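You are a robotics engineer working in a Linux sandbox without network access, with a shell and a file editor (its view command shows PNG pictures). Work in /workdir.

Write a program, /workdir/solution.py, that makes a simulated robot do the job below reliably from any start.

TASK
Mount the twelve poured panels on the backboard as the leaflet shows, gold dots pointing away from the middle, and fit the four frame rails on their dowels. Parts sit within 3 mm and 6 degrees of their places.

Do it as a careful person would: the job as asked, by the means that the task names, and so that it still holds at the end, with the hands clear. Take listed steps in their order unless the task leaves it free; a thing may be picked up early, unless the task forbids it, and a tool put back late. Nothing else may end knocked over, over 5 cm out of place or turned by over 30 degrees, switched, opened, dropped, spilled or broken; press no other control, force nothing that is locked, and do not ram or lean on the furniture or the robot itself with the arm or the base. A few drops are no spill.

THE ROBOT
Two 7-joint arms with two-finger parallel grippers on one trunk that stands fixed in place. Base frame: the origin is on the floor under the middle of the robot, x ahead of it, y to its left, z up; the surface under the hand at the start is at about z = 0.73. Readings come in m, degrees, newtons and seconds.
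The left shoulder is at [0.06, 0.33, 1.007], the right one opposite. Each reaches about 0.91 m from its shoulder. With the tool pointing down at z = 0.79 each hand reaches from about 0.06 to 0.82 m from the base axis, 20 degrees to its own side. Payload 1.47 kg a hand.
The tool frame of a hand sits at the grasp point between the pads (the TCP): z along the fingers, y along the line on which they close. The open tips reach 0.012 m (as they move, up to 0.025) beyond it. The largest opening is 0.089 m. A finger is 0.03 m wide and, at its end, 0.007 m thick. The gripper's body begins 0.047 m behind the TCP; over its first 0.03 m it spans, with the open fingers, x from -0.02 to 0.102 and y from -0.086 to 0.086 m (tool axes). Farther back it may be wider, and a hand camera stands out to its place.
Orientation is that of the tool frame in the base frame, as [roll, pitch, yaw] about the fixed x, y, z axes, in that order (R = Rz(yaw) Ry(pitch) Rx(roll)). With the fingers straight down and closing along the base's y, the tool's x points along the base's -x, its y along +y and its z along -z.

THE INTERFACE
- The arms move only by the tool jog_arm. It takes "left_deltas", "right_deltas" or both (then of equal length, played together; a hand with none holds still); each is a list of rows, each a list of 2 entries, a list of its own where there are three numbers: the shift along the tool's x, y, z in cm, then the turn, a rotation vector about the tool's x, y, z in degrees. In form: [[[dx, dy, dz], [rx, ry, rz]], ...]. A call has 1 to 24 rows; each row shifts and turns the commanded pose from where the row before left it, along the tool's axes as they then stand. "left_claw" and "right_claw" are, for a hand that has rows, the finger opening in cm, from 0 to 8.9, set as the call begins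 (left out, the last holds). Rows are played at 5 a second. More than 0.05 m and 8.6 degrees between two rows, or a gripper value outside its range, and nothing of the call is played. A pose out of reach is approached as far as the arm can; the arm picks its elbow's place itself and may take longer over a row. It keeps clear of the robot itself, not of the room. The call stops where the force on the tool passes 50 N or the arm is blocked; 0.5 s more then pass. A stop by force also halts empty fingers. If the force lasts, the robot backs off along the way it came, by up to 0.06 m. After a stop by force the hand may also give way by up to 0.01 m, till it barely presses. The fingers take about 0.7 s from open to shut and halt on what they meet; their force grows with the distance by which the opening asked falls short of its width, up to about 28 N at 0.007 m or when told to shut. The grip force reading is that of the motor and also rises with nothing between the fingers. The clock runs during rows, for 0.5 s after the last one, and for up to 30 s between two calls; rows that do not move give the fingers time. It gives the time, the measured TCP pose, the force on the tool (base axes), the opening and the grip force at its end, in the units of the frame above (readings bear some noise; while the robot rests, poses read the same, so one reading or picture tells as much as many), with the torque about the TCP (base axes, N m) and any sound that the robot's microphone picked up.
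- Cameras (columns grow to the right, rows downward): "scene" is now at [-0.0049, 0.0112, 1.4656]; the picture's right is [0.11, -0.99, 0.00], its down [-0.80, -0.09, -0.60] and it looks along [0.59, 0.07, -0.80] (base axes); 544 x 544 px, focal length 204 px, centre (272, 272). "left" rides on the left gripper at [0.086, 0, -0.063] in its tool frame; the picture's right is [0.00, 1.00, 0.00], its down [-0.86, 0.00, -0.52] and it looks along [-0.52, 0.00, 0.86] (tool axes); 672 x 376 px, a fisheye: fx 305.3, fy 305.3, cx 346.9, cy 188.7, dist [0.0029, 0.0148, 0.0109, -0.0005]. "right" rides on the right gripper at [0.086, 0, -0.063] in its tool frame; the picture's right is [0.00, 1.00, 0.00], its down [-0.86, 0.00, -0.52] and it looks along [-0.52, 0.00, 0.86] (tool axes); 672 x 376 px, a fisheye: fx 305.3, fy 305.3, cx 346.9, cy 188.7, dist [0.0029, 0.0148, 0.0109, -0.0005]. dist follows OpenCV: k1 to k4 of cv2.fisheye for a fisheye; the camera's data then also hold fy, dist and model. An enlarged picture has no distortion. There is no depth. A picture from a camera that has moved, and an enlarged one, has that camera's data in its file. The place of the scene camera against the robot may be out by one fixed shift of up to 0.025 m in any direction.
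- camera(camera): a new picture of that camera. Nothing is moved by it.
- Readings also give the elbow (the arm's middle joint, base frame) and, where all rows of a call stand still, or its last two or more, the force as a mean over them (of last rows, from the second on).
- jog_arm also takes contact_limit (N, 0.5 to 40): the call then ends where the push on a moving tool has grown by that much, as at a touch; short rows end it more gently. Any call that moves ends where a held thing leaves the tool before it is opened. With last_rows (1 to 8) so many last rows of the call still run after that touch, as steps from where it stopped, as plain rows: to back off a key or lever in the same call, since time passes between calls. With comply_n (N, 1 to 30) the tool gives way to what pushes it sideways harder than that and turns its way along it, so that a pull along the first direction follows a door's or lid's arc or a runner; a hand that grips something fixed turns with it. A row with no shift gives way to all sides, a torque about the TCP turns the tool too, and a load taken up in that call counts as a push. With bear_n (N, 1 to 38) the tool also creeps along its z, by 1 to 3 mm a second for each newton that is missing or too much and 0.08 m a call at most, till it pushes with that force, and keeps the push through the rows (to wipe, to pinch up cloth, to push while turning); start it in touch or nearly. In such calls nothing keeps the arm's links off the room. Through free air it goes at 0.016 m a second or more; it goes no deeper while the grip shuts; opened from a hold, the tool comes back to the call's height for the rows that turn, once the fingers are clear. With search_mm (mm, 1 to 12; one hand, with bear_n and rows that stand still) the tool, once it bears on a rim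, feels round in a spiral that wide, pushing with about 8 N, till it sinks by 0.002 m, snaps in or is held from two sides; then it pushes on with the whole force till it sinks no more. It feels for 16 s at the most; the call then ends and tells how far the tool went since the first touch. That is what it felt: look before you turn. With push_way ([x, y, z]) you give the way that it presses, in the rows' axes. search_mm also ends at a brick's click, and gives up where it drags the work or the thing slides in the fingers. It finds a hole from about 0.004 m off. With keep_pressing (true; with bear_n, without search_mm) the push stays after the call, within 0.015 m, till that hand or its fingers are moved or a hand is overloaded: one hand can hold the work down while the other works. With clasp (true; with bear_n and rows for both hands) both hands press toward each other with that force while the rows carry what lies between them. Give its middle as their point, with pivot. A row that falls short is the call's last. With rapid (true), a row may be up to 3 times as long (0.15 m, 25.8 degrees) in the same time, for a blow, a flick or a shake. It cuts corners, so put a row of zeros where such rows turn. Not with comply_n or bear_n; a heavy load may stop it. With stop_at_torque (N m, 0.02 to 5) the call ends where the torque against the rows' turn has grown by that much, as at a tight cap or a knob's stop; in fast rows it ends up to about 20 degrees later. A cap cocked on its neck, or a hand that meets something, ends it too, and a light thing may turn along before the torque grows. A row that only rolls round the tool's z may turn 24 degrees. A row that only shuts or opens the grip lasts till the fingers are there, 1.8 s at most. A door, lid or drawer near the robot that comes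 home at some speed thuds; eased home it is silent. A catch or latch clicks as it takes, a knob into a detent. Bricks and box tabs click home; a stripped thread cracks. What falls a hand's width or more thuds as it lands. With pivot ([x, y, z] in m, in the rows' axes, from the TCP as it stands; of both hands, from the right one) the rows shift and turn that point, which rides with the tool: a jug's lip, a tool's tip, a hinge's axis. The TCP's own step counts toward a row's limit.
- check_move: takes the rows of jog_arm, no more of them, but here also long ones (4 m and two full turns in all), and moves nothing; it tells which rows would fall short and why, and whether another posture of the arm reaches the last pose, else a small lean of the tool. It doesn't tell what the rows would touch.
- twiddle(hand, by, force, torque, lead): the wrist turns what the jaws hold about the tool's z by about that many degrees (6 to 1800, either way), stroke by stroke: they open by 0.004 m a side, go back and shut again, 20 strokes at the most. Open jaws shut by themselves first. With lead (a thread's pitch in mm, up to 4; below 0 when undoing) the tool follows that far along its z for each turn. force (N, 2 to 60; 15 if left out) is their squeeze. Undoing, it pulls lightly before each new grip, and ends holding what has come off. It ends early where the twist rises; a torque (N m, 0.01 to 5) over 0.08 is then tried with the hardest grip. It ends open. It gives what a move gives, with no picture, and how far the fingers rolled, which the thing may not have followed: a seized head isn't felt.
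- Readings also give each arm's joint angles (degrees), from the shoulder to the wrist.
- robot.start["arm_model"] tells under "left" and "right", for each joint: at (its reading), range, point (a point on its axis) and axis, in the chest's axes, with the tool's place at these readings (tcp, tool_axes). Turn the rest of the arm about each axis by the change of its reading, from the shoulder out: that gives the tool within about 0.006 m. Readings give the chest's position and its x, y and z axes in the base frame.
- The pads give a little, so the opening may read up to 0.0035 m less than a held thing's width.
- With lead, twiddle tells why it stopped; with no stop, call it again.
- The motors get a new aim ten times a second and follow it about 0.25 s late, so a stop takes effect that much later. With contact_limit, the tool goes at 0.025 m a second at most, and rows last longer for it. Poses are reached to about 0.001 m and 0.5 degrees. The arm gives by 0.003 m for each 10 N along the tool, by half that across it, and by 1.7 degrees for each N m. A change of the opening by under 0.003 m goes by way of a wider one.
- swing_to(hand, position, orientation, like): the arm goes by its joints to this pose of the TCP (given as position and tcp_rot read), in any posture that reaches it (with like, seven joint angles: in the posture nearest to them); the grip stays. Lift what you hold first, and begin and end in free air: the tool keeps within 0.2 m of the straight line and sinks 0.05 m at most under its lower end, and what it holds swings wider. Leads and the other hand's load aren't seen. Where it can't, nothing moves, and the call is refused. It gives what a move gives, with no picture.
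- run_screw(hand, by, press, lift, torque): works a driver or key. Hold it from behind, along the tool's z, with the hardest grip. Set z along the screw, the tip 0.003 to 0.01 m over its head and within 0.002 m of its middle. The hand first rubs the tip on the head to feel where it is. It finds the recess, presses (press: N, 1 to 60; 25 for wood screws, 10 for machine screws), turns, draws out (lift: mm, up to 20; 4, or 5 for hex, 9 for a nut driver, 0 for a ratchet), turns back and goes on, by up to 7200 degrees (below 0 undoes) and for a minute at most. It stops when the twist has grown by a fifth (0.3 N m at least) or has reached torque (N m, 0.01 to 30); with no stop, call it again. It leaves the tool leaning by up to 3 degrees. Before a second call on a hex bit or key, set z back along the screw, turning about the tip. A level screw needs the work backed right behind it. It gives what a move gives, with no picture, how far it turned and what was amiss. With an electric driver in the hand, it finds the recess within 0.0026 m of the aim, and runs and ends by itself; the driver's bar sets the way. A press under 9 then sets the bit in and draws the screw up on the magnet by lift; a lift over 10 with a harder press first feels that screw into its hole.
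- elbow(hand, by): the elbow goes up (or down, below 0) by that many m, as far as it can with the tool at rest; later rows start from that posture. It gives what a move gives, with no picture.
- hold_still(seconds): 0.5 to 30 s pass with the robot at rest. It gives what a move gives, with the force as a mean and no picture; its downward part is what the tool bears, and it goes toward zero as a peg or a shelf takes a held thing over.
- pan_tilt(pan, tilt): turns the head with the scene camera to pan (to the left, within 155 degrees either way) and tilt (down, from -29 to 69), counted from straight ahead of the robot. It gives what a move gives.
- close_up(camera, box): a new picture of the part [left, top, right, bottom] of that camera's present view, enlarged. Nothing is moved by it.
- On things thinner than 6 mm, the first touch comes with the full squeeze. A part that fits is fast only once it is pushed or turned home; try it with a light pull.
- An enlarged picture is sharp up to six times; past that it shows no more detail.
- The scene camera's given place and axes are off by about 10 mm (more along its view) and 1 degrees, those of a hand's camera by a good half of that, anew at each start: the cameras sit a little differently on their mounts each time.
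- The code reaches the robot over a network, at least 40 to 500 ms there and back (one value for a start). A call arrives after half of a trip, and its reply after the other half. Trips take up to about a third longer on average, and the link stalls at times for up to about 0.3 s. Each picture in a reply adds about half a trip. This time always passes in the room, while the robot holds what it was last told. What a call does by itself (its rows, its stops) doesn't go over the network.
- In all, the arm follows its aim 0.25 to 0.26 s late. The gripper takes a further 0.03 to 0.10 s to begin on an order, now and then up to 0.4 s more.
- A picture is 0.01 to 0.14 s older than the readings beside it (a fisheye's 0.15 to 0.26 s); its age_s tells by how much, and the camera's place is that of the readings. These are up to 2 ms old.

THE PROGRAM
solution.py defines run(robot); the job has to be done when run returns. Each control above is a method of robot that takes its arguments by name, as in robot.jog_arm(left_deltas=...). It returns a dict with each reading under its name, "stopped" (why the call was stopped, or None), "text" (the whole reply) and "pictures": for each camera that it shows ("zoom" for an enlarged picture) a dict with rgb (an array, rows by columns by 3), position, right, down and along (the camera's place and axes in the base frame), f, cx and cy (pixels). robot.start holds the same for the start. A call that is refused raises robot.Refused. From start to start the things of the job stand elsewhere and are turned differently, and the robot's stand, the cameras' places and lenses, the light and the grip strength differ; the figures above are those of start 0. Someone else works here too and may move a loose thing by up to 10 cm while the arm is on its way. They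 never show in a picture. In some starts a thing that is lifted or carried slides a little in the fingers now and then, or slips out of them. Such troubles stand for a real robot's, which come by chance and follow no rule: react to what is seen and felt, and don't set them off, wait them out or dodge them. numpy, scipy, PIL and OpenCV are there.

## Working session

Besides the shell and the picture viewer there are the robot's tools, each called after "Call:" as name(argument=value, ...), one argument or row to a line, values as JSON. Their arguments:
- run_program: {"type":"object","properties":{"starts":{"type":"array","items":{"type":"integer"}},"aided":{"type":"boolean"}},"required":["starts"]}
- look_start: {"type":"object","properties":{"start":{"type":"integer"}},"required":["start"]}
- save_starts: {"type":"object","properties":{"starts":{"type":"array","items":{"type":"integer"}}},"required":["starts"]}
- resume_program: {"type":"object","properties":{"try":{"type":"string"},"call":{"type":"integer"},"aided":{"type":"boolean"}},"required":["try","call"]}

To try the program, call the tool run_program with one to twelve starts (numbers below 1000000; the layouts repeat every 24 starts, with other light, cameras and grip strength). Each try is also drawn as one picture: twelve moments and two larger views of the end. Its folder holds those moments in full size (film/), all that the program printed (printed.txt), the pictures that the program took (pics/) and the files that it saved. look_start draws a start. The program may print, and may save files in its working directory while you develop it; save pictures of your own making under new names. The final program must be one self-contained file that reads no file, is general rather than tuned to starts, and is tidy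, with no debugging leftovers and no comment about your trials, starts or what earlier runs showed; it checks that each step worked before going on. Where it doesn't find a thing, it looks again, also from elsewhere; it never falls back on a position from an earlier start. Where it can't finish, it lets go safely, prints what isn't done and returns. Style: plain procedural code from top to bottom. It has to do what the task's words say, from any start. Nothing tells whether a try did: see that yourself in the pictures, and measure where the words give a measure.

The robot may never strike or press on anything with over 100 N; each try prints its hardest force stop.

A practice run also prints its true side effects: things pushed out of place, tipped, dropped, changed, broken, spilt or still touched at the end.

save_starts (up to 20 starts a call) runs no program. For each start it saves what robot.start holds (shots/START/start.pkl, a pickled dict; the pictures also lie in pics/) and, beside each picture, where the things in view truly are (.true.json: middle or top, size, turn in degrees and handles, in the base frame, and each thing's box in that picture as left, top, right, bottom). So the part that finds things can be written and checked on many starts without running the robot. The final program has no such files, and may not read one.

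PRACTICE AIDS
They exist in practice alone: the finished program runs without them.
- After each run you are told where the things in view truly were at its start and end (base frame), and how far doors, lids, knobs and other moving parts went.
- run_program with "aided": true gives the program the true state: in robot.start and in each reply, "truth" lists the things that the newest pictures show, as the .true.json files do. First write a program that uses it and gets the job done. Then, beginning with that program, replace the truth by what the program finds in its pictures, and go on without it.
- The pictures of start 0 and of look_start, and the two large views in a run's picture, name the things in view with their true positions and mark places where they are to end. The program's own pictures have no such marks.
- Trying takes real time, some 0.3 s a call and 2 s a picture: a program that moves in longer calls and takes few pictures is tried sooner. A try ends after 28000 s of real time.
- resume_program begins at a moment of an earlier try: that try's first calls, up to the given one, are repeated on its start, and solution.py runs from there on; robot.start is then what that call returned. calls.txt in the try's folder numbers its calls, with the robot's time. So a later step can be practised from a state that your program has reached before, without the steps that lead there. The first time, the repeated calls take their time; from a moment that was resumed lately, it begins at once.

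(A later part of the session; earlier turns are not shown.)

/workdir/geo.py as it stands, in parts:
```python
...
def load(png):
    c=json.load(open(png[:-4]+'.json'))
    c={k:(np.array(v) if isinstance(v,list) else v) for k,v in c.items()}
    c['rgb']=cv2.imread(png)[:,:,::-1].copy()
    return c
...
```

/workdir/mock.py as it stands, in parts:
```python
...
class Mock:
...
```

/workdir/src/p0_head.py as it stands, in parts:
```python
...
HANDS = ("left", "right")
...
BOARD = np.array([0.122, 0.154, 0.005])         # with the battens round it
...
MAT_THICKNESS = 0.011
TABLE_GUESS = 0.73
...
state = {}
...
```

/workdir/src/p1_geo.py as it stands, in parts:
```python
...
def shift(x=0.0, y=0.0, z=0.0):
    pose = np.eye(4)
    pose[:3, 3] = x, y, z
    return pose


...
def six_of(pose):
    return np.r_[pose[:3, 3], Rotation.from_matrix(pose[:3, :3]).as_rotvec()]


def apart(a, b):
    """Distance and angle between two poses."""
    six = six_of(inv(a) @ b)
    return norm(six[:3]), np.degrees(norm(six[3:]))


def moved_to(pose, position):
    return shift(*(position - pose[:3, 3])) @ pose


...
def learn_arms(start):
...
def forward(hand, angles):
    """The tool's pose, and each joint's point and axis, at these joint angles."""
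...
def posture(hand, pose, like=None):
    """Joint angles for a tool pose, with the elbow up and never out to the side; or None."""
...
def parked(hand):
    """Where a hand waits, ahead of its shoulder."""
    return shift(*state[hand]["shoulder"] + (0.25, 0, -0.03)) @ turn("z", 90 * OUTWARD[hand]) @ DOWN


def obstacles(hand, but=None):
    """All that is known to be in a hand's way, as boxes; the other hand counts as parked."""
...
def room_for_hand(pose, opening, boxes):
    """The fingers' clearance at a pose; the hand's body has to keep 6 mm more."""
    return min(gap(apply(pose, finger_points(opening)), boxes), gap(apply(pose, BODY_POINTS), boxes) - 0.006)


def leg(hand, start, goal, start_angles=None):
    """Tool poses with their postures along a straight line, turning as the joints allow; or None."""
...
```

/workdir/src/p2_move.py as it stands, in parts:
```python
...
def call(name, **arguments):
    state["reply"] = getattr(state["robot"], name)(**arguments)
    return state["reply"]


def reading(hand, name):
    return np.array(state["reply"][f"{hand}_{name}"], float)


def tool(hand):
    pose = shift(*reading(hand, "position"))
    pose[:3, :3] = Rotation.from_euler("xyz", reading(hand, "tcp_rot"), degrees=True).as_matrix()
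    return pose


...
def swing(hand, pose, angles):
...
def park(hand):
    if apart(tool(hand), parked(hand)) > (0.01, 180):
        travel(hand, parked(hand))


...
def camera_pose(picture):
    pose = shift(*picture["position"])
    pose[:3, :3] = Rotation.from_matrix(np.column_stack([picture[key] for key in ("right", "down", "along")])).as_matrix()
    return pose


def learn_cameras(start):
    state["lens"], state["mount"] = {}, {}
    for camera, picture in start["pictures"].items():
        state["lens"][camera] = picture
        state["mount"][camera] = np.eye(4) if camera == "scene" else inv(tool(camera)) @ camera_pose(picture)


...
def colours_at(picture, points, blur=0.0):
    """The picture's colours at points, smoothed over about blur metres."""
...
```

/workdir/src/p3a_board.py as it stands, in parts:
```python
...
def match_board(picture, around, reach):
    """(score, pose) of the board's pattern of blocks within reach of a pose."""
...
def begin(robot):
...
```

```bash
cd /workdir && cat src/p2_move.py src/p3a_board.py
```

```text
# ---------------------------------------------------------------- moving

def call(name, **arguments):
    state["reply"] = getattr(state["robot"], name)(**arguments)
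    return state["reply"]


def reading(hand, name):
    return np.array(state["reply"][f"{hand}_{name}"], float)


def tool(hand):
    pose = shift(*reading(hand, "position"))
    pose[:3, :3] = Rotation.from_euler("xyz", reading(hand, "tcp_rot"), degrees=True).as_matrix()
    return pose


def jog(hand, goal, step=0.02, opening=None, **options):
    """Moves the tool straight to a pose; returns why the move was stopped, or None."""
    start = tool(hand)
    distance, angle = apart(start, goal)
    count = int(max(distance / step, angle / 5)) + 1
    spin = six_of(inv(start) @ goal)[3:] / count
    rows = []
    for k in range(count):
        axes = (start @ twist(np.r_[0, 0, 0, k * spin]))[:3, :3]
        rows.append([(100 * (goal - start)[:3, 3] @ axes / count).tolist(), np.degrees(spin).tolist()])
    if "contact_limit" not in options:
        rows.append([[0, 0, 0], [0, 0, 0]])
    if opening is not None:
        options[f"{hand}_claw"] = 100 * min(opening, OPEN)
    for first in range(0, len(rows), 24):
        stopped = call("jog_arm", **{f"{hand}_deltas": rows[first:first + 24]}, **options)["stopped"]
        if stopped:
            return stopped
    return None


def settle(hand, goal, within=0.0006):
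    """Jogs to a pose and takes out what the arm falls short by."""
    for _ in range(4):
        distance, angle = apart(tool(hand), goal)
        if distance < within and angle < 0.35:
            break
        stopped = jog(hand, goal)
        if stopped:
            raise Trouble(f"the {hand} hand was stopped: {stopped}")


def set_fingers(hand, opening):
    """Opens or shuts the fingers with the tool at rest; returns the opening that they come to."""
    call("jog_arm", **{f"{hand}_deltas": [[[0, 0, 0], [0, 0, 0]]] * 6, f"{hand}_claw": 100 * min(opening, OPEN)})
    return float(reading(hand, "width"))


def swing(hand, pose, angles):
    try:
        stopped = call("swing_to", hand=hand, position=pose[:3, 3].tolist(), like=angles.tolist(),
                       orientation=Rotation.from_matrix(pose[:3, :3]).as_euler("xyz", degrees=True).tolist())["stopped"]
    except state["robot"].Refused:
        stopped = jog(hand, pose)
    if stopped:
        raise Trouble(f"the {hand} hand was stopped: {stopped}")


def follow(hand, legs):
    """Goes along a route in swings that are short enough to keep to it."""
    for steps in legs:
        while steps:
            angles, count = reading(hand, "joint angles"), 1
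            while count < len(steps) and all(
                    apart(forward(hand, angles + (steps[count][1] - angles) * (k + 1) / (count + 1))[0],
                          steps[k][0]) < (0.008, 180) for k in range(count)):
                count += 1
            swing(hand, *steps[count - 1])
            steps = steps[count:]


def route_from_here(hand, goal):
    return route(hand, tool(hand), goal, float(reading(hand, "width")), state[hand]["load"],
                 reading(hand, "joint angles"))


def travel(hand, goal):
    legs = route_from_here(hand, goal)
    if legs is None:
        raise Trouble(f"the {hand} hand finds no clear way")
    follow(hand, legs)


def park(hand):
    if apart(tool(hand), parked(hand)) > (0.01, 180):
        travel(hand, parked(hand))


def work_with(hand):
    """Gets the other hand out of this one's way."""
    park(HANDS[1 - HANDS.index(hand)])


# ---------------------------------------------------------------- pictures

def camera_pose(picture):
    pose = shift(*picture["position"])
    pose[:3, :3] = Rotation.from_matrix(np.column_stack([picture[key] for key in ("right", "down", "along")])).as_matrix()
    return pose


def learn_cameras(start):
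    state["lens"], state["mount"] = {}, {}
    for camera, picture in start["pictures"].items():
        state["lens"][camera] = picture
        state["mount"][camera] = np.eye(4) if camera == "scene" else inv(tool(camera)) @ camera_pose(picture)


def project(picture, points):
    """Pixel (column, row) of points in the base frame."""
    x, y, z = np.moveaxis(apply(inv(picture["pose"]), points), -1, 0)
    if picture.get("model") == "fisheye":
        radius = np.hypot(x, y) + 1e-12
        angle = np.arctan2(radius, z)
        scale = angle * np.polyval(np.r_[picture["dist"][::-1], 1], angle ** 2) / radius
    else:
        scale = 1 / np.maximum(z, 1e-6)
    return np.stack([picture["cx"] - 0.5 + picture["f"] * scale * x,
                     picture["cy"] - 0.5 + picture["f"] * scale * y], -1)


def sample(image, pixels):
    """An image's values at pixels; NaN outside it."""
    pixels = np.clip(pixels, -1e4, 1e4).astype(np.float32)
    grid = pixels.reshape(-1, pixels.shape[-2], 2)
    values = cv2.remap(image, grid, None, cv2.INTER_LINEAR, borderValue=(np.nan,) * 4)
    return values.reshape(pixels.shape[:-1] + image.shape[2:])


def plane_points(pose, half_x, half_y, step):
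    """A grid of points on a pose's x-y plane, laid out as seen from above with x up."""
    xs, ys = (step * np.arange(int(half / step), -int(half / step) - 1, -1) for half in (half_x, half_y))
    return apply(pose, np.stack(np.broadcast_arrays(xs[:, None], ys[None, :], 0.0), -1))


def colours_at(picture, points, blur=0.0):
    """The picture's colours at points, smoothed over about blur metres."""
    distance = norm(points.reshape(-1, 3)[::7].mean(0) - picture["pose"][:3, 3])
    level = int(round(2 * np.log2(max(0.5, blur * picture["f"] / distance))))
    if level not in picture["smooth"]:
        picture["smooth"][level] = cv2.GaussianBlur(picture["rgb"].astype(np.float32), (0, 0), 2 ** (level / 2))
    return sample(picture["smooth"][level], project(picture, points))


def whole_view(camera, base):
    """A camera's full view when its mount's base stands at this pose."""
    return dict(state["lens"][camera], pose=base @ state["mount"][camera], smooth={})


def snap(camera, points):
    """An enlarged picture of the part of a camera's view that holds these points."""
    lens = state["lens"][camera]
    view = whole_view(camera, camera_pose(lens) if camera == "scene" else tool(camera))
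    size = np.array(lens["rgb"].shape[1::-1])
    pixels = project(view, points)
    low = np.clip(pixels.min(0), 0, size - 40)
    high = np.clip(pixels.max(0), low + 40, size)
    picture = state["robot"].close_up(camera=camera, box=np.r_[low, high].round().astype(int).tolist())["pictures"]["zoom"]
    base = camera_pose(picture) if camera == "scene" else tool(camera)
    return dict(picture, camera=camera, base=base, pose=base @ state["mount"][camera], smooth={})


def in_plain_view(hand, poses, points):
    """For each tool pose, whether the hand's camera sees all the points clear of the fingers."""
    local = np.einsum("nji,nkj->nki", poses[:, :3, :3], points - poses[:, None, :3, 3])
    pixels = project(whole_view(hand, np.eye(4)), local)
    return np.all((pixels > (110, 8)) & (pixels < (585, 236)), axis=(1, 2))


def go_to_see(hand, points, distance, preference=lambda poses: 0.0):
    """Brings a hand's camera to where it sees the points from about this distance; False if it can't."""
    middle, here = points.mean(0), tool(hand)
    spots = [middle + distance * far * (turn("z", azimuth) @ turn("y", slant))[:3, 2]
             for far in (1.0, 1.2) for slant in (0, 12, 24, 36, 48) for azimuth in range(0, 360, 30 if slant else 360)]
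    ways = np.array([turn("z", yaw) @ DOWN @ turn("y", lean) for yaw in range(0, 360, 30) for lean in (-12, 0, 12, 24, 36)])
    poses = np.repeat(ways[None], len(spots), 0)
    poses[:, :, :3, 3] = np.array(spots)[:, None] - ways[:, :3, :3] @ state["mount"][hand][:3, 3]
    poses = np.concatenate([poses.reshape(-1, 4, 4), here[None]])
    sight = (poses @ state["mount"][hand])[:, :3, 3] - middle
    length = norm(sight, axis=1)
    cost = (np.arccos(sight[:, 2] / length) ** 2 + 2 * np.abs(np.log(length / distance)) + 1 + poses[:, 2, 2]
            + 0.3 * norm(poses[:, :3, 3] - here[:3, 3], axis=1) + 0.04 * norm(poses[:, :3, 0] - here[:3, 0], axis=1)
            + preference(poses))
    cost[-1] -= 0.1
    usable = in_plain_view(hand, poses, points) & (spare_reach(hand, poses) > 0.015)
    for index in sorted(np.flatnonzero(usable), key=lambda index: cost[index])[:150]:
        pose = poses[index]
        if index == len(poses) - 1:
            return True
        if room_for_hand(pose, OPEN, obstacles(hand)) > 0.03 and posture(hand, pose) is not None:
            legs = route_from_here(hand, pose)
            if legs:
                work_with(hand)
                follow(hand, legs)
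                return True
    return False


def look(hand, points, distance, preference=lambda poses: 0.0):
    """A picture of the points with a hand's camera, or None if it can't be brought to see them."""
    if not go_to_see(hand, points, distance, preference):
        return None
    set_fingers(hand, OPEN)
    return snap(hand, points)


def nearer_first(point):
    return sorted(HANDS, key=lambda hand: norm(point - state[hand]["shoulder"]))


# ---------------------------------------------------------------- the board and the cameras' errors

def match_board(picture, around, reach):
    """(score, pose) of the board's pattern of blocks within reach of a pose."""
    step, best = 0.003, (-1.0, None)
    local = plane_points(np.eye(4), 0.105, 0.138, step)
    pattern = (np.abs(local[:, :, None] - CELLS).max(-1).min(-1) < BLOCK_WIDTH / 2).astype(np.float32)
    for yaw in range(-30, 31, 3):
        points = plane_points(around @ turn("z", yaw) @ shift(z=BLOCK_HEIGHT / 2), 0.105 + reach, 0.138 + reach, step)
        red = np.nan_to_num(colours_at(picture, points)[..., 0])
        _, score, _, (column, row) = cv2.minMaxLoc(cv2.matchTemplate(red, pattern, cv2.TM_CCOEFF_NORMED))
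        if score > best[0]:
            middle = points[row + pattern.shape[0] // 2, column + pattern.shape[1] // 2]
            best = score, moved_to(around @ turn("z", yaw), middle - (0, 0, BLOCK_HEIGHT / 2))
    return best


def set_board(pose):
    """Takes the board's pose, and with it first guesses of what stands round it."""
    state["board"] = pose
    depth = 2 * BOARD[2] + MAT_THICKNESS
    state["furniture"] = {
        "board": (pose @ shift(z=-BOARD[2]), BOARD),
        "mat": (pose @ shift(-0.055, 0, MAT_THICKNESS / 2 - depth), np.array([0.17, 0.44, MAT_THICKNESS / 2])),
        "table": (pose @ shift(0.1, 0, -depth - 0.2), np.array([0.37, 0.6, 0.2])),
        "wall": (pose @ shift(y=-1.13), np.array([2.0, 0.5, 2.0])),
        "leaflet": (pose @ shift(0.14, 0, -depth) @ turn("y", 20) @ shift(0.08, 0, 0.13), np.array([0.08, 0.24, 0.13]))}


def find_board():
    """The board's rough pose, from the first pictures or else from all round with the head."""
    around = shift(0.6, 0, TABLE_GUESS + MAT_THICKNESS + 2 * BOARD[2])
    for camera, pan in (("left", None), ("right", None), ("scene", None), ("scene", 25), ("scene", -25), ("scene", 0)):
        if pan is not None:
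            call("pan_tilt", pan=pan, tilt=50)
            state["lens"][camera] = state["robot"].camera(camera=camera)["pictures"][camera]
        picture = state["lens"][camera]
        score, pose = match_board(dict(picture, pose=camera_pose(picture), smooth={}), around, 0.35)
        if score > 0.6:
            set_board(pose)
            return
    raise Trouble("the backboard isn't to be seen")


def find_blocks(picture):
    """The blocks that a picture shows whole: their middles in the board's frame, and their pixels."""
    step, height = 0.0005, 0.3 * BLOCK_HEIGHT
    score, board = match_board(picture, state["board"], 0.05)
    points = plane_points(board @ shift(z=height), 0.09, 0.122, step)
    colours = np.nan_to_num(colours_at(picture, points))
    wood = colours[..., 0] - 0.5 * colours[..., 2]
    dark, light = np.percentile(wood, (40, 93))
    count, _, stats, middles = cv2.connectedComponentsWithStats((wood > dark + 0.35 * (light - dark)).astype(np.uint8))
    found = []
    for k in range(1, count if score > 0.5 else 1):
        width, length, area = stats[k, 2:] * (step, step, step ** 2)
        point = sample(points.astype(np.float32), middles[k][None])[0]
        offsets = norm(apply(board, CELLS) - point, axis=1)
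        if offsets.min() < 0.012 and min(width, length) > 0.95 * BLOCK_WIDTH and 0.85 * width * length < area < 0.0009:
            found.append((CELLS[offsets.argmin()] + (0, 0, height), project(picture, point)))
    return found


def fit_cameras(sightings):
    """Fits the board's pose and the cameras' mounts to (picture, blocks); returns the misfit in pixels."""
    cameras = sorted({picture["camera"] for picture, _ in sightings})
    board, mounts = state["board"], dict(state["mount"])
    spread = np.concatenate([[0.1, 0.1, 0.03, 1e-6, 1e-6, 0.3]] + [
        [0.02] * 6 if camera == "scene" else [0.008] * 3 + [0.015] * 3 for camera in cameras])

    def misfit(scaled):
        changes = [twist(six) for six in (scaled * spread).reshape(-1, 6)]
        errors = []
        for picture, blocks in sightings:
            camera = picture["camera"]
            view = dict(picture, pose=picture["base"] @ mounts[camera] @ changes[1 + cameras.index(camera)])
            points, pixels = map(np.array, zip(*blocks))
            errors.append((project(view, apply(board @ changes[0], points)) - pixels).ravel())
        return np.concatenate(errors + [0.3 * scaled])

    rough = least_squares(misfit, np.zeros(len(spread)))
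    fit = least_squares(misfit, rough.x, loss="soft_l1", f_scale=0.4)
    changes = [twist(six) for six in (fit.x * spread).reshape(-1, 6)]
    set_board(board @ changes[0])
    for camera, change in zip(cameras, changes[1:]):
        state["mount"][camera] = mounts[camera] @ change
    return np.median(np.abs(fit.fun))


def calibrate():
    """Looks at the board from several sides with each hand, and with the head."""
    sightings = []
    for hand in HANDS:
        for spin, distance in ((-140, 0.26), (-80, 0.34), (0, 0.26), (80, 0.26), (140, 0.34)):
            ahead = np.arctan2(*(state["board"][:3, 3] - state[hand]["shoulder"])[1::-1]) + np.radians(spin)
            wanted = np.array([np.cos(ahead), np.sin(ahead), 0])
            points = apply(state["board"], corners(np.array([0.085, 0.117, 0])))
            picture = look(hand, points, distance, lambda poses: 4 * (1 - poses[:, :3, 0] @ wanted))
            blocks = find_blocks(picture) if picture else []
            if len(blocks) >= 6:
                sightings.append((picture, blocks))
        if sum(picture["camera"] == hand for picture, _ in sightings) < 3:
            raise Trouble(f"the {hand} camera doesn't make out the backboard")
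        fit_cameras(sightings)
        park(hand)
    picture = snap("scene", apply(state["board"], corners(np.array([0.15, 0.18, 0]))))
    blocks = find_blocks(picture)
    state["head is fitted"] = len(blocks) >= 8
    if fit_cameras(sightings + [(picture, blocks)] * state["head is fitted"]) > 1.0:
        raise Trouble("the pictures of the backboard don't agree")


def begin(robot):
    state.clear()
    state.update(robot=robot, reply=robot.start, parts=[])
    learn_arms(robot.start)
    learn_cameras(robot.start)
    find_board()
    for hand in reversed(HANDS):
        park(hand)
```

```bash
cd /workdir && cat src/p4_plan.py devlib.py rec.py ds.py mock.py plantest.py
```

```text
# ---------------------------------------------------------------- planning grips

def is_panel(part):
    return part["half"] is PANEL


def grip_choices(part):
    """Ways to hold a part from its top: their costs, the tool poses in the part's frame, and these rolled."""
    half = part["half"]
    if ("grips", half[0]) in state:
        return state["grips", half[0]]
    if is_panel(part):
        spins, offsets, depths = (0, 90, 180, 270), (0, -0.007, 0.007), (0.013, 0.010, 0.007)
    else:
        spins, depths = (0, 180), (0.020, 0.015, 0.011)
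        offsets = np.r_[np.arange(0, half[0] - 0.04, 0.025), -np.arange(0.025, half[0] - 0.04, 0.025)]
    costs, grips, rolled = [], [], []
    for spin, lean, offset, depth in itertools.product(spins, (0, 10, -10, 20, -20, 30, 40, 50), offsets, depths):
        dip = FINGER_HALF_WIDTH * np.sin(np.radians(lean))
        grip = (shift(offset - dip, 0, half[2] - depth + abs(dip)) @ DOWN @ turn("y", lean)
                @ shift(z=-tip_reach(2 * half[1])))
        costs.append((lean / 25) ** 2 + abs(lean) / 40 + (depths[0] - depth) * 250 + 5 * (offset / half[0]) ** 2)
        grips.append(turn("z", spin) @ grip)
        rolled.append([turn("z", spin) @ turn("x", roll) @ grip for roll in ROLLS])
    state["grips", half[0]] = np.array(costs), np.array(grips), np.array(rolled)
    return state["grips", half[0]]


def reach_cost(hand, poses):
    spare = spare_reach(hand, poses)
    return np.where(spare > 0.001, 40 * np.maximum(0, 0.025 - spare), np.inf)


def move_costs(part, part_pose, goals):
    """The tool poses for taking a part, by grip and roll, and the cost by hand, grip, roll and goal.

    A roll is a slant between the pads and the part's sides, which the closing fingers square up.
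    """
    costs, grips, rolled = grip_choices(part)
    takes = part_pose @ rolled
    puts = np.array([goal for _, goal in goals]) @ grips[:, None]
    fixed = (costs[:, None, None] + ((ROLLS / 10) ** 2 + np.abs(ROLLS) / 10)[:, None]
             + np.array([cost for cost, _ in goals]))
    return takes, np.array([fixed + reach_cost(hand, takes)[:, :, None] + reach_cost(hand, puts)[:, None]
                            for hand in HANDS])


def above(pose, part_pose, part):
    """The tool pose from which a part is let down to part_pose, or to which it is lifted from there."""
    lowest = apply(part_pose, corners(part["half"]))[:, 2].min()
    return shift(z=max(0.02, state["board"][2, 3] + 0.042 - lowest)) @ pose


def hover_pose(pose):
    return pose @ shift(z=-HOVER)


def try_take(hand, part, part_pose, pose):
    """(extra cost, opening) if the hand can come in, grip and lift at this tool pose; else None."""
    boxes = obstacles(hand, but=part)
    width = 2 * np.abs(apply(inv(pose) @ part_pose, corners(part["half"]))[:, 1]).max()
    own = [(part_pose, part["half"])]
    best = None
    for play in (0.007, 0.005, 0.003):
        opening = min(OPEN, width + 2 * play)
        free = min(room_for_hand(pose, opening, boxes), room_for_hand(pose, 2 * part["half"][1], boxes))
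        if free > 0.0012 and gap(apply(pose, BODY_POINTS), own) > 0.008:
            free = min([free] + [room_for_hand(pose @ shift(z=-back), opening, boxes) for back in (0.015, 0.03, HOVER)])
            cost = (0.007 - play) * 150 + max(0, 0.0025 - free) * 600
            if free > 0.0012 and (best is None or cost < best[0]):
                best = cost, opening
            if free > 0.0025:
                break
    if best and all(posture(hand, stop) is not None
                    for stop in (pose, hover_pose(pose), above(pose, part_pose, part))):
        return best
    return None


def release_opening(part):
    return 2 * part["half"][1] + 0.0055


def can_set_down(hand, part, part_pose, pose):
    boxes = obstacles(hand, but=part)
    stops = (pose, above(pose, part_pose, part), pose @ shift(z=-0.015), pose @ shift(z=-0.03), hover_pose(pose))
    return (all(room_for_hand(stop, release_opening(part), boxes) > 0.0005 for stop in stops)
            and all(posture(hand, stop) is not None for stop in (stops[0], stops[1], stops[-1])))


def plan_move(part, part_pose, goals, limit=np.inf, takes_tried=None):
    """The cheapest way to bring a part to one of the goals (cost, pose) in one grip; or None."""
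    takes, costs = move_costs(part, part_pose, goals)
    grips = grip_choices(part)[1]
    takes_tried = {} if takes_tried is None else takes_tried
    best, puts_tried, routes_tried = None, {}, set()
    for index in np.argsort(costs, axis=None):
        h, g, r, k = np.unravel_index(index, costs.shape)
        hand, take, goal, cost = HANDS[h], takes[g, r], goals[k][1], costs[h, g, r, k]
        if cost >= limit or len(routes_tried) > 10:
            break
        if puts_tried.get((h, g, k)) is False:
            continue
        if (h, g, r) not in takes_tried:
            takes_tried[h, g, r] = try_take(hand, part, part_pose, take)
        if takes_tried[h, g, r] is None or cost + takes_tried[h, g, r][0] >= limit:
            continue
        if (h, g, k) not in puts_tried:
            puts_tried[h, g, k] = can_set_down(hand, part, goal, goal @ grips[g])
        kind = h, k, tuple(np.round(grips[g][:3, 0], 1))
        if not puts_tried[h, g, k] or kind in routes_tried:
            continue
        if route(hand, above(take, part_pose, part), above(goal @ grips[g], goal, part),
                 2 * part["half"][1], (part, inv(grips[g]))):
            best = {"cost": cost + takes_tried[h, g, r][0], "hand": hand, "grip": grips[g], "take": take,
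                    "goal": goal, "opening": takes_tried[h, g, r][1]}
            limit = best["cost"] - 0.2
        else:
            routes_tried.add(kind)
    return best


def seats(part, place):
    """The goals (cost, pose) for mounting a part; a rail may go on either way round, and a little aslant."""
    if is_panel(part):
        return [(0.0, place)]
    mouth = shift(z=-part["half"][2])
    return [(abs(slant) * 0.8, place @ mouth @ turn("x", slant) @ inv(mouth) @ turn("z", spin))
            for spin in (0, 180) for slant in (0, 4, -4, 8, -8, 12, -12, 16, -16)]


def resting_places(part):
    """Free places where a part can lie for a moment, as (cost, pose)."""
    board, half = state["board"], part["half"]
    mat, mat_half = state["furniture"]["mat"]
    others = [box for box in obstacles(None, but=part) if box[0] is not mat]
    outline = box_points(-half, half, 0.015) + (0, 0, 0.002)
    places = []
    for spin in (0, 90):
        extent = np.abs(apply(turn("z", spin), corners(half))).max(0)
        span = mat_half - extent - 0.004
        for x, y in itertools.product(np.linspace(-span[0], span[0], 12), np.linspace(-span[1], span[1], 29)):
            pose = mat @ shift(x, y, mat_half[2] + half[2]) @ turn("z", spin)
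            clear = all(norm((pose - other)[:2, 3]) > 0.05 or apart(pose, other)[1] > 45 for _, other in places)
            if clear and gap(apply(pose, outline), [box for box in others if box[1][2] < 0.1]) > 0.014:
                places += [(0.0, pose), (0.0, pose @ turn("z", 180))]
    if is_panel(part):
        for cell in CELLS:
            pose = board @ shift(*cell) @ shift(z=half[2])
            if gap(apply(pose, outline), [(other["pose"], other["half"]) for other in state["parts"]
                                          if other is not part and other["pose"] is not None]) > 0.01:
                places += [(2.0, pose @ turn("z", spin)) for spin in (0, 90, 180, 270)]
    return places


def plan_part(part, goals):
    """The next move toward the goals: straight there, or by way of a resting place; or None."""
    takes_tried = {}
    best = plan_move(part, part["pose"], goals, takes_tried=takes_tried)
    limit = best["cost"] - REGRIP_COST if best else np.inf
    best = best and dict(best, final=True)
    if limit <= move_costs(part, part["pose"], [(0, part["pose"])])[1].min():
        return best
    rests = [(move_costs(part, part["pose"], [(cost, rest)])[1].min() + move_costs(part, rest, goals)[1].min()
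              + 3 * apart(rest, goals[0][1])[0], cost, rest) for cost, rest in resting_places(part)]
    for tried, (bound, cost, rest) in enumerate(sorted(rests, key=lambda entry: entry[0])):
        if bound >= limit or tried > (10 if best else 40):
            break
        first = plan_move(part, part["pose"], [(cost, rest)], limit, takes_tried)
        second = first and plan_move(part, rest, goals, limit - first["cost"])
        if second:
            best, limit = dict(first, final=False), first["cost"] + second["cost"] - 0.5
    return best


NAMES='purple blue teal green pink black white yellow red orange brown grey'.split()
def true_pose(t,board):
    T=shift(*t['centre']); rail='rail' in t['name']
    if t['tilt']>80 and rail: return T@turn('z',t['yaw'])@turn('x',90)
    R=turn('z',t['yaw']+(0 if rail else 90))
    if t['tilt']:
        x,y=np.array(t['centre'][:2])-board[:2,3]
        ex=np.array([x-0.115,y-0.44,-y-0.44,-x-0.225]); w=np.exp(ex/0.004); w/=w.sum()
        d=np.array([w[0]-w[3],w[1]-w[2],0]); d/=norm(d)
        if rail: d=R[:3,0]*np.sign(R[:3,0]@d)
        R=twist(np.r_[0,0,0,np.cross([0,0,1],d)*np.radians(t['tilt'])])@R
    return T@R
def fake_world(things,board):
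    state['board']=board
    state['furniture']={'table':(board@shift(0.1,0,-0.021-0.2),np.array([0.36,0.6,0.2])),
      'mat':(board@shift(-0.055,0,-0.0155),np.array([0.17,0.44,0.0055])),
      'board':(board@shift(z=-0.005),BOARD),
      'leaflet':(board@shift(0.15,0,-0.021)@turn('y',25)@shift(0.05,0,0.12),np.array([0.05,0.21,0.12])),
      'wall':(board@shift(y=-1.13),np.array([2,0.5,2]))}
    parts=[]
    for n in NAMES:
        t=[t for t in things if t['name'].startswith(n)][0]
        parts.append({'name':n,'half':PANEL,'pose':true_pose(t,board)})
    for t in things:
        if 'rail' in t['name']: parts.append({'name':t['name'].split()[0],'half':LONG_RAIL if 'long' in t['name'] else SHORT_RAIL,'pose':true_pose(t,board)})
    state['parts']=parts
def things_of(s):
    import json
    th={}
    for c in ['scene','left','right']:
        for t in json.load(open(f'/workdir/shots/{s%24}/pics/000_{c}.true.json'))['things']: th[(t['name'],tuple(t['centre']))]=t
    return list(th.values())
def describe(part,plan):
    g=plan['grip']; lean=np.degrees(np.arcsin(g[2,0]))
    roll=apart(plan['take'],part['pose']@g)[1]
    return f"{plan['hand'][0]}{plan['cost']:.1f}"+(f" l{lean:.0f}" if abs(lean)>1 else '')+(f" r{roll:.0f}" if roll>1 else '')+(f" s{tilt_of(plan['goal']):.0f}" if tilt_of(plan['goal'])>1 else '')+('' if plan['final'] else ' REST')
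import pickle, time
REC={'pics':[],'tag':'cal'}
_snap=snap
def snap(camera,points):
    p=_snap(camera,points)
    REC['pics'].append(dict({k:v for k,v in p.items() if k not in('rgb','smooth')},png=cv2.imencode('.png',p['rgb'])[1],tag=REC['tag'],clock=state['reply']['clock'],
       width=state['reply'].get(camera+'_width')))
    return p
def dump():
    REC['state']={k:v for k,v in state.items() if k in('board','mount','parts','furniture')}
    pickle.dump(REC,open('rec.pkl','wb'))
def truth_list(r):
    t=r['truth']; return t['things'] if isinstance(t,dict) else t
def run(robot):
    t0=time.time()
    try:
        REC['truth']=things=truth_list(robot.start)
        begin(robot); m0=dict(state['mount'])
        calibrate()
        print('board',np.round(six_of(state['board']),4),'t',state['reply']['clock'],round(time.time()-t0),len(REC['pics']))
        B=state['board']; F=state['furniture']; fake_world(things,B); state['furniture']=F
        REC['tag']='leaflet'
        pts=apply(B@shift(0.15,-0.07,-0.021)@turn('y',30),corners(np.array([0.02,0.13,0.055]))+(0,0,0.055))
        for hand in HANDS:
            print('leaf',look(hand,pts,0.3,lambda poses: 4*(poses[:,0,3]-B[0,3]+0.03)) is not None,end=' ')
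        REC['tag']='survey'
        for y,x in itertools.product((0.42,0.17,-0.17,-0.42),(-0.14,0.08)):
            pts=apply(B@shift(x,y,0),corners(np.array([0.13,0.17,0])))
            print('sv',look('left' if y>0 else 'right',pts,0.4) is not None,end=' ')
        print('t',state['reply']['clock'],round(time.time()-t0))
        state['furniture']['leaflet']=(B@shift(0.15,0,-0.021)@turn('y',25)@shift(0.05,0,0.12),np.array([0.05,0.2,0.12]))
        for part in sorted(state['parts'],key=lambda p:p['pose'][1,3]):
            REC['tag']=part['name']
            hand='left' if part['pose'][1,3]>B[1,3] else 'right'
            if is_panel(part):
                plan=plan_move(part,part['pose'],[(0,part['pose'])])
                if not plan: print('noplan',part['name']); continue
                hand=plan['hand']; work_with(hand)
                try: travel(hand,hover_pose(plan['take']))
                except Trouble as e: print(part['name'],e); continue
                set_fingers(hand,plan['opening'])
                snap(hand,apply(part['pose'],corners(PANEL+0.02)))
            else:
                pts=apply(part['pose'],corners(part['half']+0.015))
                for side in (-1,1):
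                    ax=np.cross([0,0,1],part['pose'][:3,0])*side
                    def pref(poses):
                        s=(poses@state['mount'][hand])[:,:3,3]-part['pose'][:3,3]
                        return 6*(s@ax/norm(s,axis=1)-0.5)**2
                    if look(hand,pts,0.22,pref) is None: print('norailview')
        print('t',state['reply']['clock'],round(time.time()-t0))
    finally: dump()
import sys,pickle,time
for f in ('src/p0_head','src/p1_geo','src/p2_move','src/p3a_board','src/p4_plan','devlib'): exec(open(f+'.py').read())
np.set_printoptions(suppress=True,linewidth=150,precision=3)
class Mock:
    class Refused(Exception): pass
    def __init__(s,n): s.start=pickle.load(open(f'shots/{n}/start.pkl','rb')); s.r=dict(s.start); s.n=0; s.ey=0; s.low=9
    def swing_to(s,hand,position,like,orientation):
        q0=np.array(s.r[hand+'_joint angles']); s.n+=1
        for t in np.linspace(0,1,6):
            T,p,_=forward(hand,q0+t*(np.array(like)-q0)); s.low=min(s.low,T[2,3])
            if hand=='right': s.ey=min(s.ey,p[3,1])
        s.r=dict(s.r,**{hand+'_position':position,hand+'_tcp_rot':orientation,hand+'_joint angles':like}); return s.r
    def jog_arm(s,**k): return s.r
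if __name__=='__main__':
  for n in (0,5,6,8,10,11,12,19):
    m=Mock(n); t0=time.time()
    try: begin(m)
    except Trouble as e: print(n,e); continue
    a=(m.n,round(m.ey,3),m.start['right_elbow'][1]); m.ey=0; out=[]
    for hand in HANDS:
        for spin, distance in ((-140, 0.26), (-80, 0.34), (0, 0.26), (80, 0.26), (140, 0.34)):
            ahead = np.arctan2(*(state["board"][:3, 3] - state[hand]["shoulder"])[1::-1]) + np.radians(spin)
            wanted = np.array([np.cos(ahead), np.sin(ahead), 0])
            points = apply(state["board"], corners(np.array([0.085, 0.117, 0])))
            ok=go_to_see(hand, points, distance, lambda poses: 4 * (1 - poses[:, :3, 0] @ wanted))
            out.append(f"{reading(hand,'joint angles')[6]:.0f}/{180-tilt_of(tool(hand)):.0f}" if ok else 'X')
    print(n,state['board'][:2,3],a,m.n,round(m.ey,3),round(m.low,2),' '.join(out),round(time.time()-t0))
import sys,pickle,time
for f in ('src/p0_head','src/p1_geo','src/p4_plan','devlib'): exec(open(f+'.py').read())
boards=pickle.load(open('boards.pkl','rb'))
for s in map(int,sys.argv[1:]):
    state.clear(); learn_arms(pickle.load(open(f'shots/{s}/start.pkl','rb')))
    B=shift(*boards[s],0.751); fake_world(things_of(s),B); out=[]; t0=time.time()
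    P=state['parts']; jobs=[(P[k],B@shift(*CELLS[k])@shift(z=0.008)) for k in range(12)]
    L=sorted([p for p in P if p['name']=='long'],key=lambda p:-p['pose'][1,3]); Sh=sorted([p for p in P if p['name']=='short'],key=lambda p:-p['pose'][1,3])
    jobs+=[(L[0],B@shift(0.108,0,0.014)@turn('z',90)),(Sh[0],B@shift(0,0.14,0.014)),(Sh[1],B@shift(0,-0.14,0.014)),(L[1],B@shift(-0.108,0,0.014)@turn('z',90))]
    for part,place in jobs:
        if tilt_of(part['pose'])>60: out.append(part['name']+':TIPPED'); part['pose']=place; continue
        d=[]
        for k in range(3):
            plan=plan_part(part,seats(part,place))
            if not plan: d.append('NONE!!!'); break
            d.append(describe(part,plan)); part['pose']=plan['goal']
            if plan['final']: break
        if len(d)>1 or not plan or plan['cost']>2.5: out.append(part['name']+':'+' > '.join(d))
        part['pose']=place
    print(s,np.round(boards[s],2),f'{time.time()-t0:.0f}s','; '.join(out),flush=True)
```

```bash
cd /workdir && export OMP_NUM_THREADS=1 OPENBLAS_NUM_THREADS=1 && cat > dbg.py <<'E'
exec(open('mock.py').read().split("if __name__")[0])
for n in range(24):
    m=Mock(n)
    try: begin(m); print(n,'ok',m.n,round(m.ey,2),round(m.low,2))
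    except Trouble as e:
        hand='right' if 'right' in str(e) else 'left'
        q=reading(hand,'joint angles'); print(n,e,q,tool(hand)[:3,3],posture(hand,parked(hand)))
        L=leg(hand,tool(hand),parked(hand),q)
        if L is None:
            first=q; last=posture(hand,parked(hand)); start=tool(hand); goal=parked(hand)
            count = int(max(apart(start, goal)[0] / 0.04, np.abs(last - first).max() / 15)) + 1
            for share in np.arange(1, count) / count:
                like = first + share * (last - first)
                pose = moved_to(forward(hand, like)[0], start[:3, 3] + share * (goal - start)[:3, 3])
                print('   ',like,posture(hand, pose, like))
        else: print([round(room_for_hand(p,0.089,obstacles(hand)),3) for p,_ in L])
E
python dbg.py
```

```text
0 ok 4 -0.45 0.98
1 ok 4 -0.4 0.98
2 ok 5 -0.44 0.98
3 ok 4 -0.45 0.98
4 ok 3 -0.36 0.98
5 ok 6 -0.49 0.98
6 the right hand finds no clear way [  72.9  -45.5  -40.5  125.5  -27.6   91.9 -139. ] [ 0.377 -0.268  1.074] [  0.017 -46.505   0.003 153.001   0.004  73.507 -90.005]
    [  58.323  -45.701  -32.399  131.     -22.079   88.221 -129.201] [  10.548  -34.783   -1.554  133.891    0.253   79.582 -154.447]
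    [  43.747  -45.902  -24.299  136.5    -16.558   84.543 -119.402] [   8.512  -38.792   -1.714  139.717    0.36    77.08  -139.539]
    [  29.17   -46.103  -16.198  142.001  -11.038   80.864 -109.603] [   7.124  -42.162   -2.216  144.814   -0.349   75.317 -123.184]
    [ 14.594 -46.304  -8.098 147.501  -5.517  77.185 -99.804] [   6.064  -44.795   -2.99   149.212   -1.579   74.212 -105.547]
7 ok 5 -0.36 0.98
8 ok 6 -0.49 0.98
9 ok 7 -0.42 0.98
10 the right hand finds no clear way [ 107.9  -39.   -87.8  101.2  -39.4   82.6 -153.3] [ 0.567 -0.342  1.005] [  0.    -46.508  -0.    153.002   0.004  73.504 -90.005]
[np.float64(-0.102), np.float64(-0.114), np.float64(-0.115), np.float64(-0.106), np.float64(-0.087), np.float64(-0.06), np.float64(-0.026), np.float64(-0.013)]
11 ok 5 -0.39 0.98
12 ok 7 -0.41 0.98
13 ok 6 -0.49 0.98
14 ok 4 -0.4 0.98
15 ok 4 -0.44 0.98
16 ok 4 -0.4 0.98
17 ok 4 -0.41 0.98
18 ok 4 -0.46 0.98
19 the left hand finds no clear way [  91.2  -34.6  -55.2  123.1  -28.3   79.7 -133.2] [0.424 0.186 1.024] [ -0.008 -46.482  -0.001 152.997  -0.006  73.492 -89.988]
    [  78.17   -36.297  -47.314  127.371  -24.258   78.813 -127.027] [  25.061  -21.644   -5.91   130.04     0.133   70.948 -148.974]
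    [  65.141  -37.995  -39.429  131.642  -20.216   77.926 -120.854] [  17.567  -26.403   -2.252  135.209    2.914   70.06  -142.045]
    [  52.111  -39.692  -31.543  135.913  -16.174   77.039 -114.681] [  12.92   -31.235   -0.972  139.998    4.075   69.596 -133.657]
    [  39.081  -41.39   -23.658  140.184  -12.132   76.153 -108.508] [   9.875  -35.899   -0.931  144.267    3.789   69.643 -123.81 ]
    [  26.052  -43.087  -15.772  144.455   -8.09    75.266 -102.334] [   7.796  -40.174   -1.59   147.9      2.279   70.301 -112.582]
    [ 13.022 -44.785  -7.886 148.726  -4.048  74.379 -96.161] [   6.286  -43.825   -2.67   150.816   -0.133   71.627 -100.164]
20 ok 6 -0.47 0.98
21 ok 7 -0.36 0.98
22 ok 4 -0.46 0.98
23 ok 12 -0.49 0.98
```

```bash
cd /workdir && export OMP_NUM_THREADS=1 OPENBLAS_NUM_THREADS=1 && cat > dbg.py <<'E'
exec(open('mock.py').read().split("if __name__")[0])
boards=pickle.load(open('boards.pkl','rb'))
for n in range(24):
    m=Mock(n)
    state.clear(); state.update(robot=m,reply=m.start,parts=[]); learn_arms(m.start); learn_cameras(m.start)
    around = shift(0.6, 0, TABLE_GUESS + MAT_THICKNESS + 2 * BOARD[2]); o=[]
    for c in ('left','right','scene'):
        picture = state["lens"][c]
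        score, pose = match_board(dict(picture, pose=camera_pose(picture), smooth={}), around, 0.35)
        o.append(f"{score:.2f} {np.round(six_of(pose)[[0,1,5]],2)}")
    print(n,np.round(boards[n],3),' | '.join(o),tool('left')[:3,3],tool('right')[:3,3])
E
python dbg.py
```

```text
0 [0.495 0.05 ] 0.92 [0.5  0.05 0.  ] | 0.89 [0.5  0.05 0.  ] | 0.87 [0.5  0.08 0.  ] [0.374 0.117 1.078] [ 0.403 -0.227  1.061]
1 [0.645 0.1  ] 0.90 [0.65 0.1  0.  ] | 0.86 [0.66 0.1  0.  ] | 0.84 [0.62 0.12 0.  ] [0.444 0.133 1.064] [ 0.409 -0.217  1.056]
2 [0.495 0.05 ] 0.92 [0.49 0.05 0.  ] | 0.83 [0.5  0.06 0.  ] | 0.91 [0.49 0.05 0.  ] [0.433 0.164 1.021] [ 0.424 -0.185  1.026]
3 [0.545 0.05 ] 0.89 [0.55 0.05 0.  ] | 0.88 [ 0.36  0.41 -0.26] | 0.88 [0.56 0.04 0.  ] [0.441 0.141 1.036] [ 0.426 -0.285  1.002]
4 [0.595 0.15 ] 0.92 [0.6  0.15 0.  ] | 0.88 [0.14 0.11 0.52] | 0.90 [0.6  0.13 0.  ] [0.4   0.233 1.075] [ 0.434 -0.16   1.062]
5 [0.645 0.   ] 0.87 [ 0.65 -0.    0.  ] | 0.88 [ 0.5   0.33 -0.31] | 0.79 [0.63 0.   0.  ] [0.391 0.027 1.088] [ 0.557 -0.348  0.99 ]
6 [0.695 0.   ] 0.76 [ 0.71 -0.01  0.  ] | 0.58 [0.7  0.01 0.  ] | 0.72 [ 0.66 -0.01  0.  ] [0.446 0.123 1.019] [ 0.377 -0.268  1.074]
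7 [0.595 0.15 ] 0.88 [0.61 0.15 0.  ] | 0.85 [0.6  0.16 0.  ] | 0.87 [0.58 0.16 0.  ] [0.419 0.197 1.038] [ 0.464 -0.192  0.985]
8 [0.695 0.   ] 0.86 [ 0.7 -0.   0. ] | 1.00 [ 0.39  0.42 -0.31] | 0.71 [ 0.71 -0.04  0.  ] [0.379 0.097 1.081] [ 0.565 -0.335  1.014]
9 [0.595 0.05 ] 0.88 [0.15 0.14 0.47] | 0.86 [0.59 0.05 0.  ] | 0.88 [0.62 0.03 0.  ] [0.442 0.138 0.987] [ 0.431 -0.169  1.038]
10 [0.645 0.   ] 1.00 [0.2  0.23 0.21] | 1.00 [0.34 0.3  0.1 ] | 0.85 [0.62 0.03 0.  ] [0.455 0.085 1.03 ] [ 0.567 -0.342  1.005]
11 [0.645 0.1  ] 0.89 [0.64 0.1  0.  ] | 1.00 [ 0.35  0.37 -0.26] | 0.87 [0.67 0.1  0.  ] [0.411 0.212 1.057] [ 0.49  -0.246  0.984]
12 [0.695 0.1  ] 0.90 [0.71 0.1  0.  ] | 0.69 [0.71 0.11 0.  ] | 0.87 [0.71 0.09 0.  ] [0.422 0.191 1.063] [ 0.419 -0.197  1.045]
13 [0.645 0.   ] 0.84 [0.64 0.   0.  ] | 0.74 [0.65 0.01 0.  ] | 0.80 [0.66 0.01 0.  ] [0.429 0.174 1.074] [ 0.398 -0.237  1.044]
14 [0.645 0.1  ] 0.88 [0.65 0.1  0.  ] | 0.79 [0.64 0.1  0.  ] | 0.86 [0.64 0.1  0.  ] [0.418 0.198 1.084] [ 0.423 -0.188  1.047]
15 [0.545 0.05 ] 0.92 [0.54 0.05 0.  ] | 0.85 [0.55 0.04 0.  ] | 0.91 [0.53 0.08 0.  ] [0.41  0.215 1.077] [ 0.431 -0.237  1.012]
16 [0.545 0.1  ] 0.87 [0.5 0.1 0. ] | 0.85 [0.5 0.1 0. ] | 0.85 [0.54 0.1  0.  ] [0.416 0.201 1.027] [ 0.424 -0.184  1.047]
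17 [0.645 0.1  ] 0.83 [0.65 0.1  0.  ] | 0.64 [0.66 0.11 0.  ] | 0.87 [0.62 0.12 0.  ] [0.4   0.233 1.046] [ 0.423 -0.188  1.018]
18 [0.495 0.05 ] 0.91 [0.5  0.05 0.  ] | 0.90 [0.5  0.06 0.  ] | 0.90 [0.51 0.05 0.  ] [0.367 0.136 1.083] [ 0.402 -0.23   1.04 ]
19 [0.495 0.1  ] 0.86 [0.5 0.1 0. ] | 0.75 [0.5  0.13 0.  ] | 0.85 [0.5 0.1 0. ] [0.424 0.186 1.024] [ 0.424 -0.184  1.031]
20 [0.595 0.05 ] 0.92 [0.6  0.05 0.  ] | 0.81 [0.59 0.04 0.  ] | 0.81 [0.62 0.07 0.  ] [0.379 0.1   1.074] [ 0.457 -0.229  1.002]
21 [0.595 0.15 ] 0.86 [0.59 0.15 0.  ] | 0.86 [0.61 0.16 0.  ] | 0.84 [0.62 0.16 0.  ] [0.41  0.214 1.058] [ 0.425 -0.184  1.007]
22 [0.645 0.05 ] 0.90 [0.64 0.05 0.  ] | 0.84 [0.65 0.06 0.  ] | 0.78 [0.64 0.07 0.  ] [0.374 0.115 1.078] [ 0.385 -0.257  1.088]
23 [0.645 0.   ] 0.83 [0.18 0.21 0.31] | 0.82 [ 0.65 -0.01  0.  ] | 0.87 [0.65 0.01 0.  ] [0.443 0.136 1.041] [ 0.394 -0.242  1.066]
```

```bash
cd /workdir && export OMP_NUM_THREADS=1 OPENBLAS_NUM_THREADS=1 && python - <<'E'
import re
p='src/p3a_board.py'; s=open(p).read()
s=s.replace('''        red = np.nan_to_num(colours_at(picture, points)[..., 0])
        _, score, _, (column, row) = cv2.minMaxLoc(cv2.matchTemplate(red, pattern, cv2.TM_CCOEFF_NORMED))
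''','''        red = colours_at(picture, points, step / 2)[..., 0]
        scores = cv2.matchTemplate(np.nan_to_num(red), pattern, cv2.TM_CCOEFF_NORMED)
        unseen = cv2.matchTemplate(np.isnan(red).astype(np.float32), pattern, cv2.TM_CCORR) / pattern.sum()
        _, score, _, (column, row) = cv2.minMaxLoc(np.where(unseen < 0.2, scores, -1))
''')
s=s.replace('''    for camera, pan in (("left", None), ("right", None), ("scene", None), ("scene", 25), ("scene", -25), ("scene", 0)):
        if pan is not None:
            call("pan_tilt", pan=pan, tilt=50)
            state["lens"][camera] = state["robot"].camera(camera=camera)["pictures"][camera]
        picture = state["lens"][camera]
        score, pose = match_board(dict(picture, pose=camera_pose(picture), smooth={}), around, 0.35)
        if score > 0.6:
''','''    pictures = list(state["lens"].values())
    for pan in (None, 25, -25, 0):
        if pan is not None:
            call("pan_tilt", pan=pan, tilt=50)
            state["lens"]["scene"] = state["robot"].camera(camera="scene")["pictures"]["scene"]
            pictures = [state["lens"]["scene"]]
        score, pose = max((match_board(dict(picture, pose=camera_pose(picture), smooth={}), around, 0.35)
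                           for picture in pictures), key=lambda match: match[0])
        if score > 0.65:
''')
open(p,'w').write(s)
p='src/p2_move.py'; s=open(p).read()
s=s.replace('''    if apart(tool(hand), parked(hand)) > (0.01, 180):
''','''    if apart(tool(hand), parked(hand))[0] > 0.01:
''')
s=s.replace('''                          steps[k][0]) < (0.008, 180) for k in range(count)):''','''                          steps[k][0])[0] < 0.008 for k in range(count)):''')
open(p,'w').write(s)
p='src/p3a_board.py'; s=open(p).read()
s=s.replace('''    for hand in reversed(HANDS):
        park(hand)
''','''    for hand in reversed(HANDS):
        swing(hand, parked(hand), posture(hand, parked(hand)))
''')
open(p,'w').write(s)
E
python dbg.py | cut -c1-100
```

```text
0 [0.495 0.05 ] 0.92 [0.5  0.05 0.  ] | 0.89 [0.5  0.05 0.  ] | 0.87 [0.5  0.08 0.  ] [0.374 0.117 1
1 [0.645 0.1  ] 0.89 [0.65 0.1  0.  ] | 0.85 [0.66 0.1  0.  ] | 0.84 [0.62 0.12 0.  ] [0.444 0.133 1
2 [0.495 0.05 ] 0.92 [0.49 0.05 0.  ] | 0.84 [0.5  0.06 0.  ] | 0.91 [0.49 0.05 0.  ] [0.433 0.164 1
3 [0.545 0.05 ] 0.90 [0.55 0.05 0.  ] | 0.84 [0.54 0.04 0.  ] | 0.88 [0.56 0.04 0.  ] [0.441 0.141 1
4 [0.595 0.15 ] 0.91 [0.6  0.15 0.  ] | 0.84 [0.6  0.14 0.  ] | 0.90 [0.6  0.13 0.  ] [0.4   0.233 1
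5 [0.645 0.   ] 0.86 [ 0.65 -0.    0.  ] | 0.86 [ 0.65 -0.01  0.  ] | 0.79 [0.63 0.   0.  ] [0.391 0
6 [0.695 0.   ] 0.77 [ 0.71 -0.01  0.  ] | 0.58 [0.7  0.01 0.  ] | 0.72 [ 0.66 -0.01  0.  ] [0.446 0
7 [0.595 0.15 ] 0.88 [0.61 0.15 0.  ] | 0.85 [0.6  0.16 0.  ] | 0.87 [0.58 0.16 0.  ] [0.419 0.197 1
8 [0.695 0.   ] 0.86 [ 0.7 -0.   0. ] | 0.89 [ 0.7 -0.   0. ] | 0.71 [ 0.71 -0.04  0.  ] [0.379 0.09
9 [0.595 0.05 ] 0.83 [0.6  0.05 0.  ] | 0.86 [0.59 0.05 0.  ] | 0.88 [0.62 0.03 0.  ] [0.442 0.138 0
10 [0.645 0.   ] 0.89 [0.65 0.01 0.  ] | 0.81 [0.65 0.02 0.  ] | 0.85 [0.62 0.03 0.  ] [0.455 0.085 
11 [0.645 0.1  ] 0.88 [0.64 0.1  0.  ] | 0.85 [0.64 0.1  0.  ] | 0.87 [0.67 0.1  0.  ] [0.411 0.212 
12 [0.695 0.1  ] 0.89 [0.7 0.1 0. ] | 0.69 [0.71 0.11 0.  ] | 0.87 [0.71 0.09 0.  ] [0.422 0.191 1.0
13 [0.645 0.   ] 0.84 [0.64 0.   0.  ] | 0.73 [0.65 0.01 0.  ] | 0.80 [0.66 0.01 0.  ] [0.429 0.174 
14 [0.645 0.1  ] 0.88 [0.65 0.1  0.  ] | 0.78 [0.64 0.1  0.  ] | 0.86 [0.64 0.1  0.  ] [0.418 0.198 
15 [0.545 0.05 ] 0.91 [0.54 0.05 0.  ] | 0.85 [0.55 0.04 0.  ] | 0.91 [0.53 0.08 0.  ] [0.41  0.215 
16 [0.545 0.1  ] 0.88 [0.5 0.1 0. ] | 0.85 [0.5 0.1 0. ] | 0.85 [0.54 0.1  0.  ] [0.416 0.201 1.027]
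17 [0.645 0.1  ] 0.82 [0.65 0.1  0.  ] | 0.64 [0.66 0.11 0.  ] | 0.87 [0.62 0.12 0.  ] [0.4   0.233 
18 [0.495 0.05 ] 0.91 [0.5  0.05 0.  ] | 0.90 [0.5  0.06 0.  ] | 0.90 [0.51 0.05 0.  ] [0.367 0.136 
19 [0.495 0.1  ] 0.86 [0.5 0.1 0. ] | 0.76 [0.5  0.13 0.  ] | 0.85 [0.5 0.1 0. ] [0.424 0.186 1.024]
20 [0.595 0.05 ] 0.91 [0.6  0.05 0.  ] | 0.81 [0.59 0.04 0.  ] | 0.81 [0.62 0.07 0.  ] [0.379 0.1   
21 [0.595 0.15 ] 0.86 [0.59 0.15 0.  ] | 0.85 [0.61 0.16 0.  ] | 0.84 [0.62 0.16 0.  ] [0.41  0.214 
22 [0.645 0.05 ] 0.89 [0.64 0.05 0.  ] | 0.84 [0.65 0.06 0.  ] | 0.78 [0.64 0.07 0.  ] [0.374 0.115 
23 [0.645 0.   ] 0.79 [0.64 0.   0.  ] | 0.81 [ 0.65 -0.01  0.  ] | 0.87 [0.65 0.01 0.  ] [0.443 0.1
```

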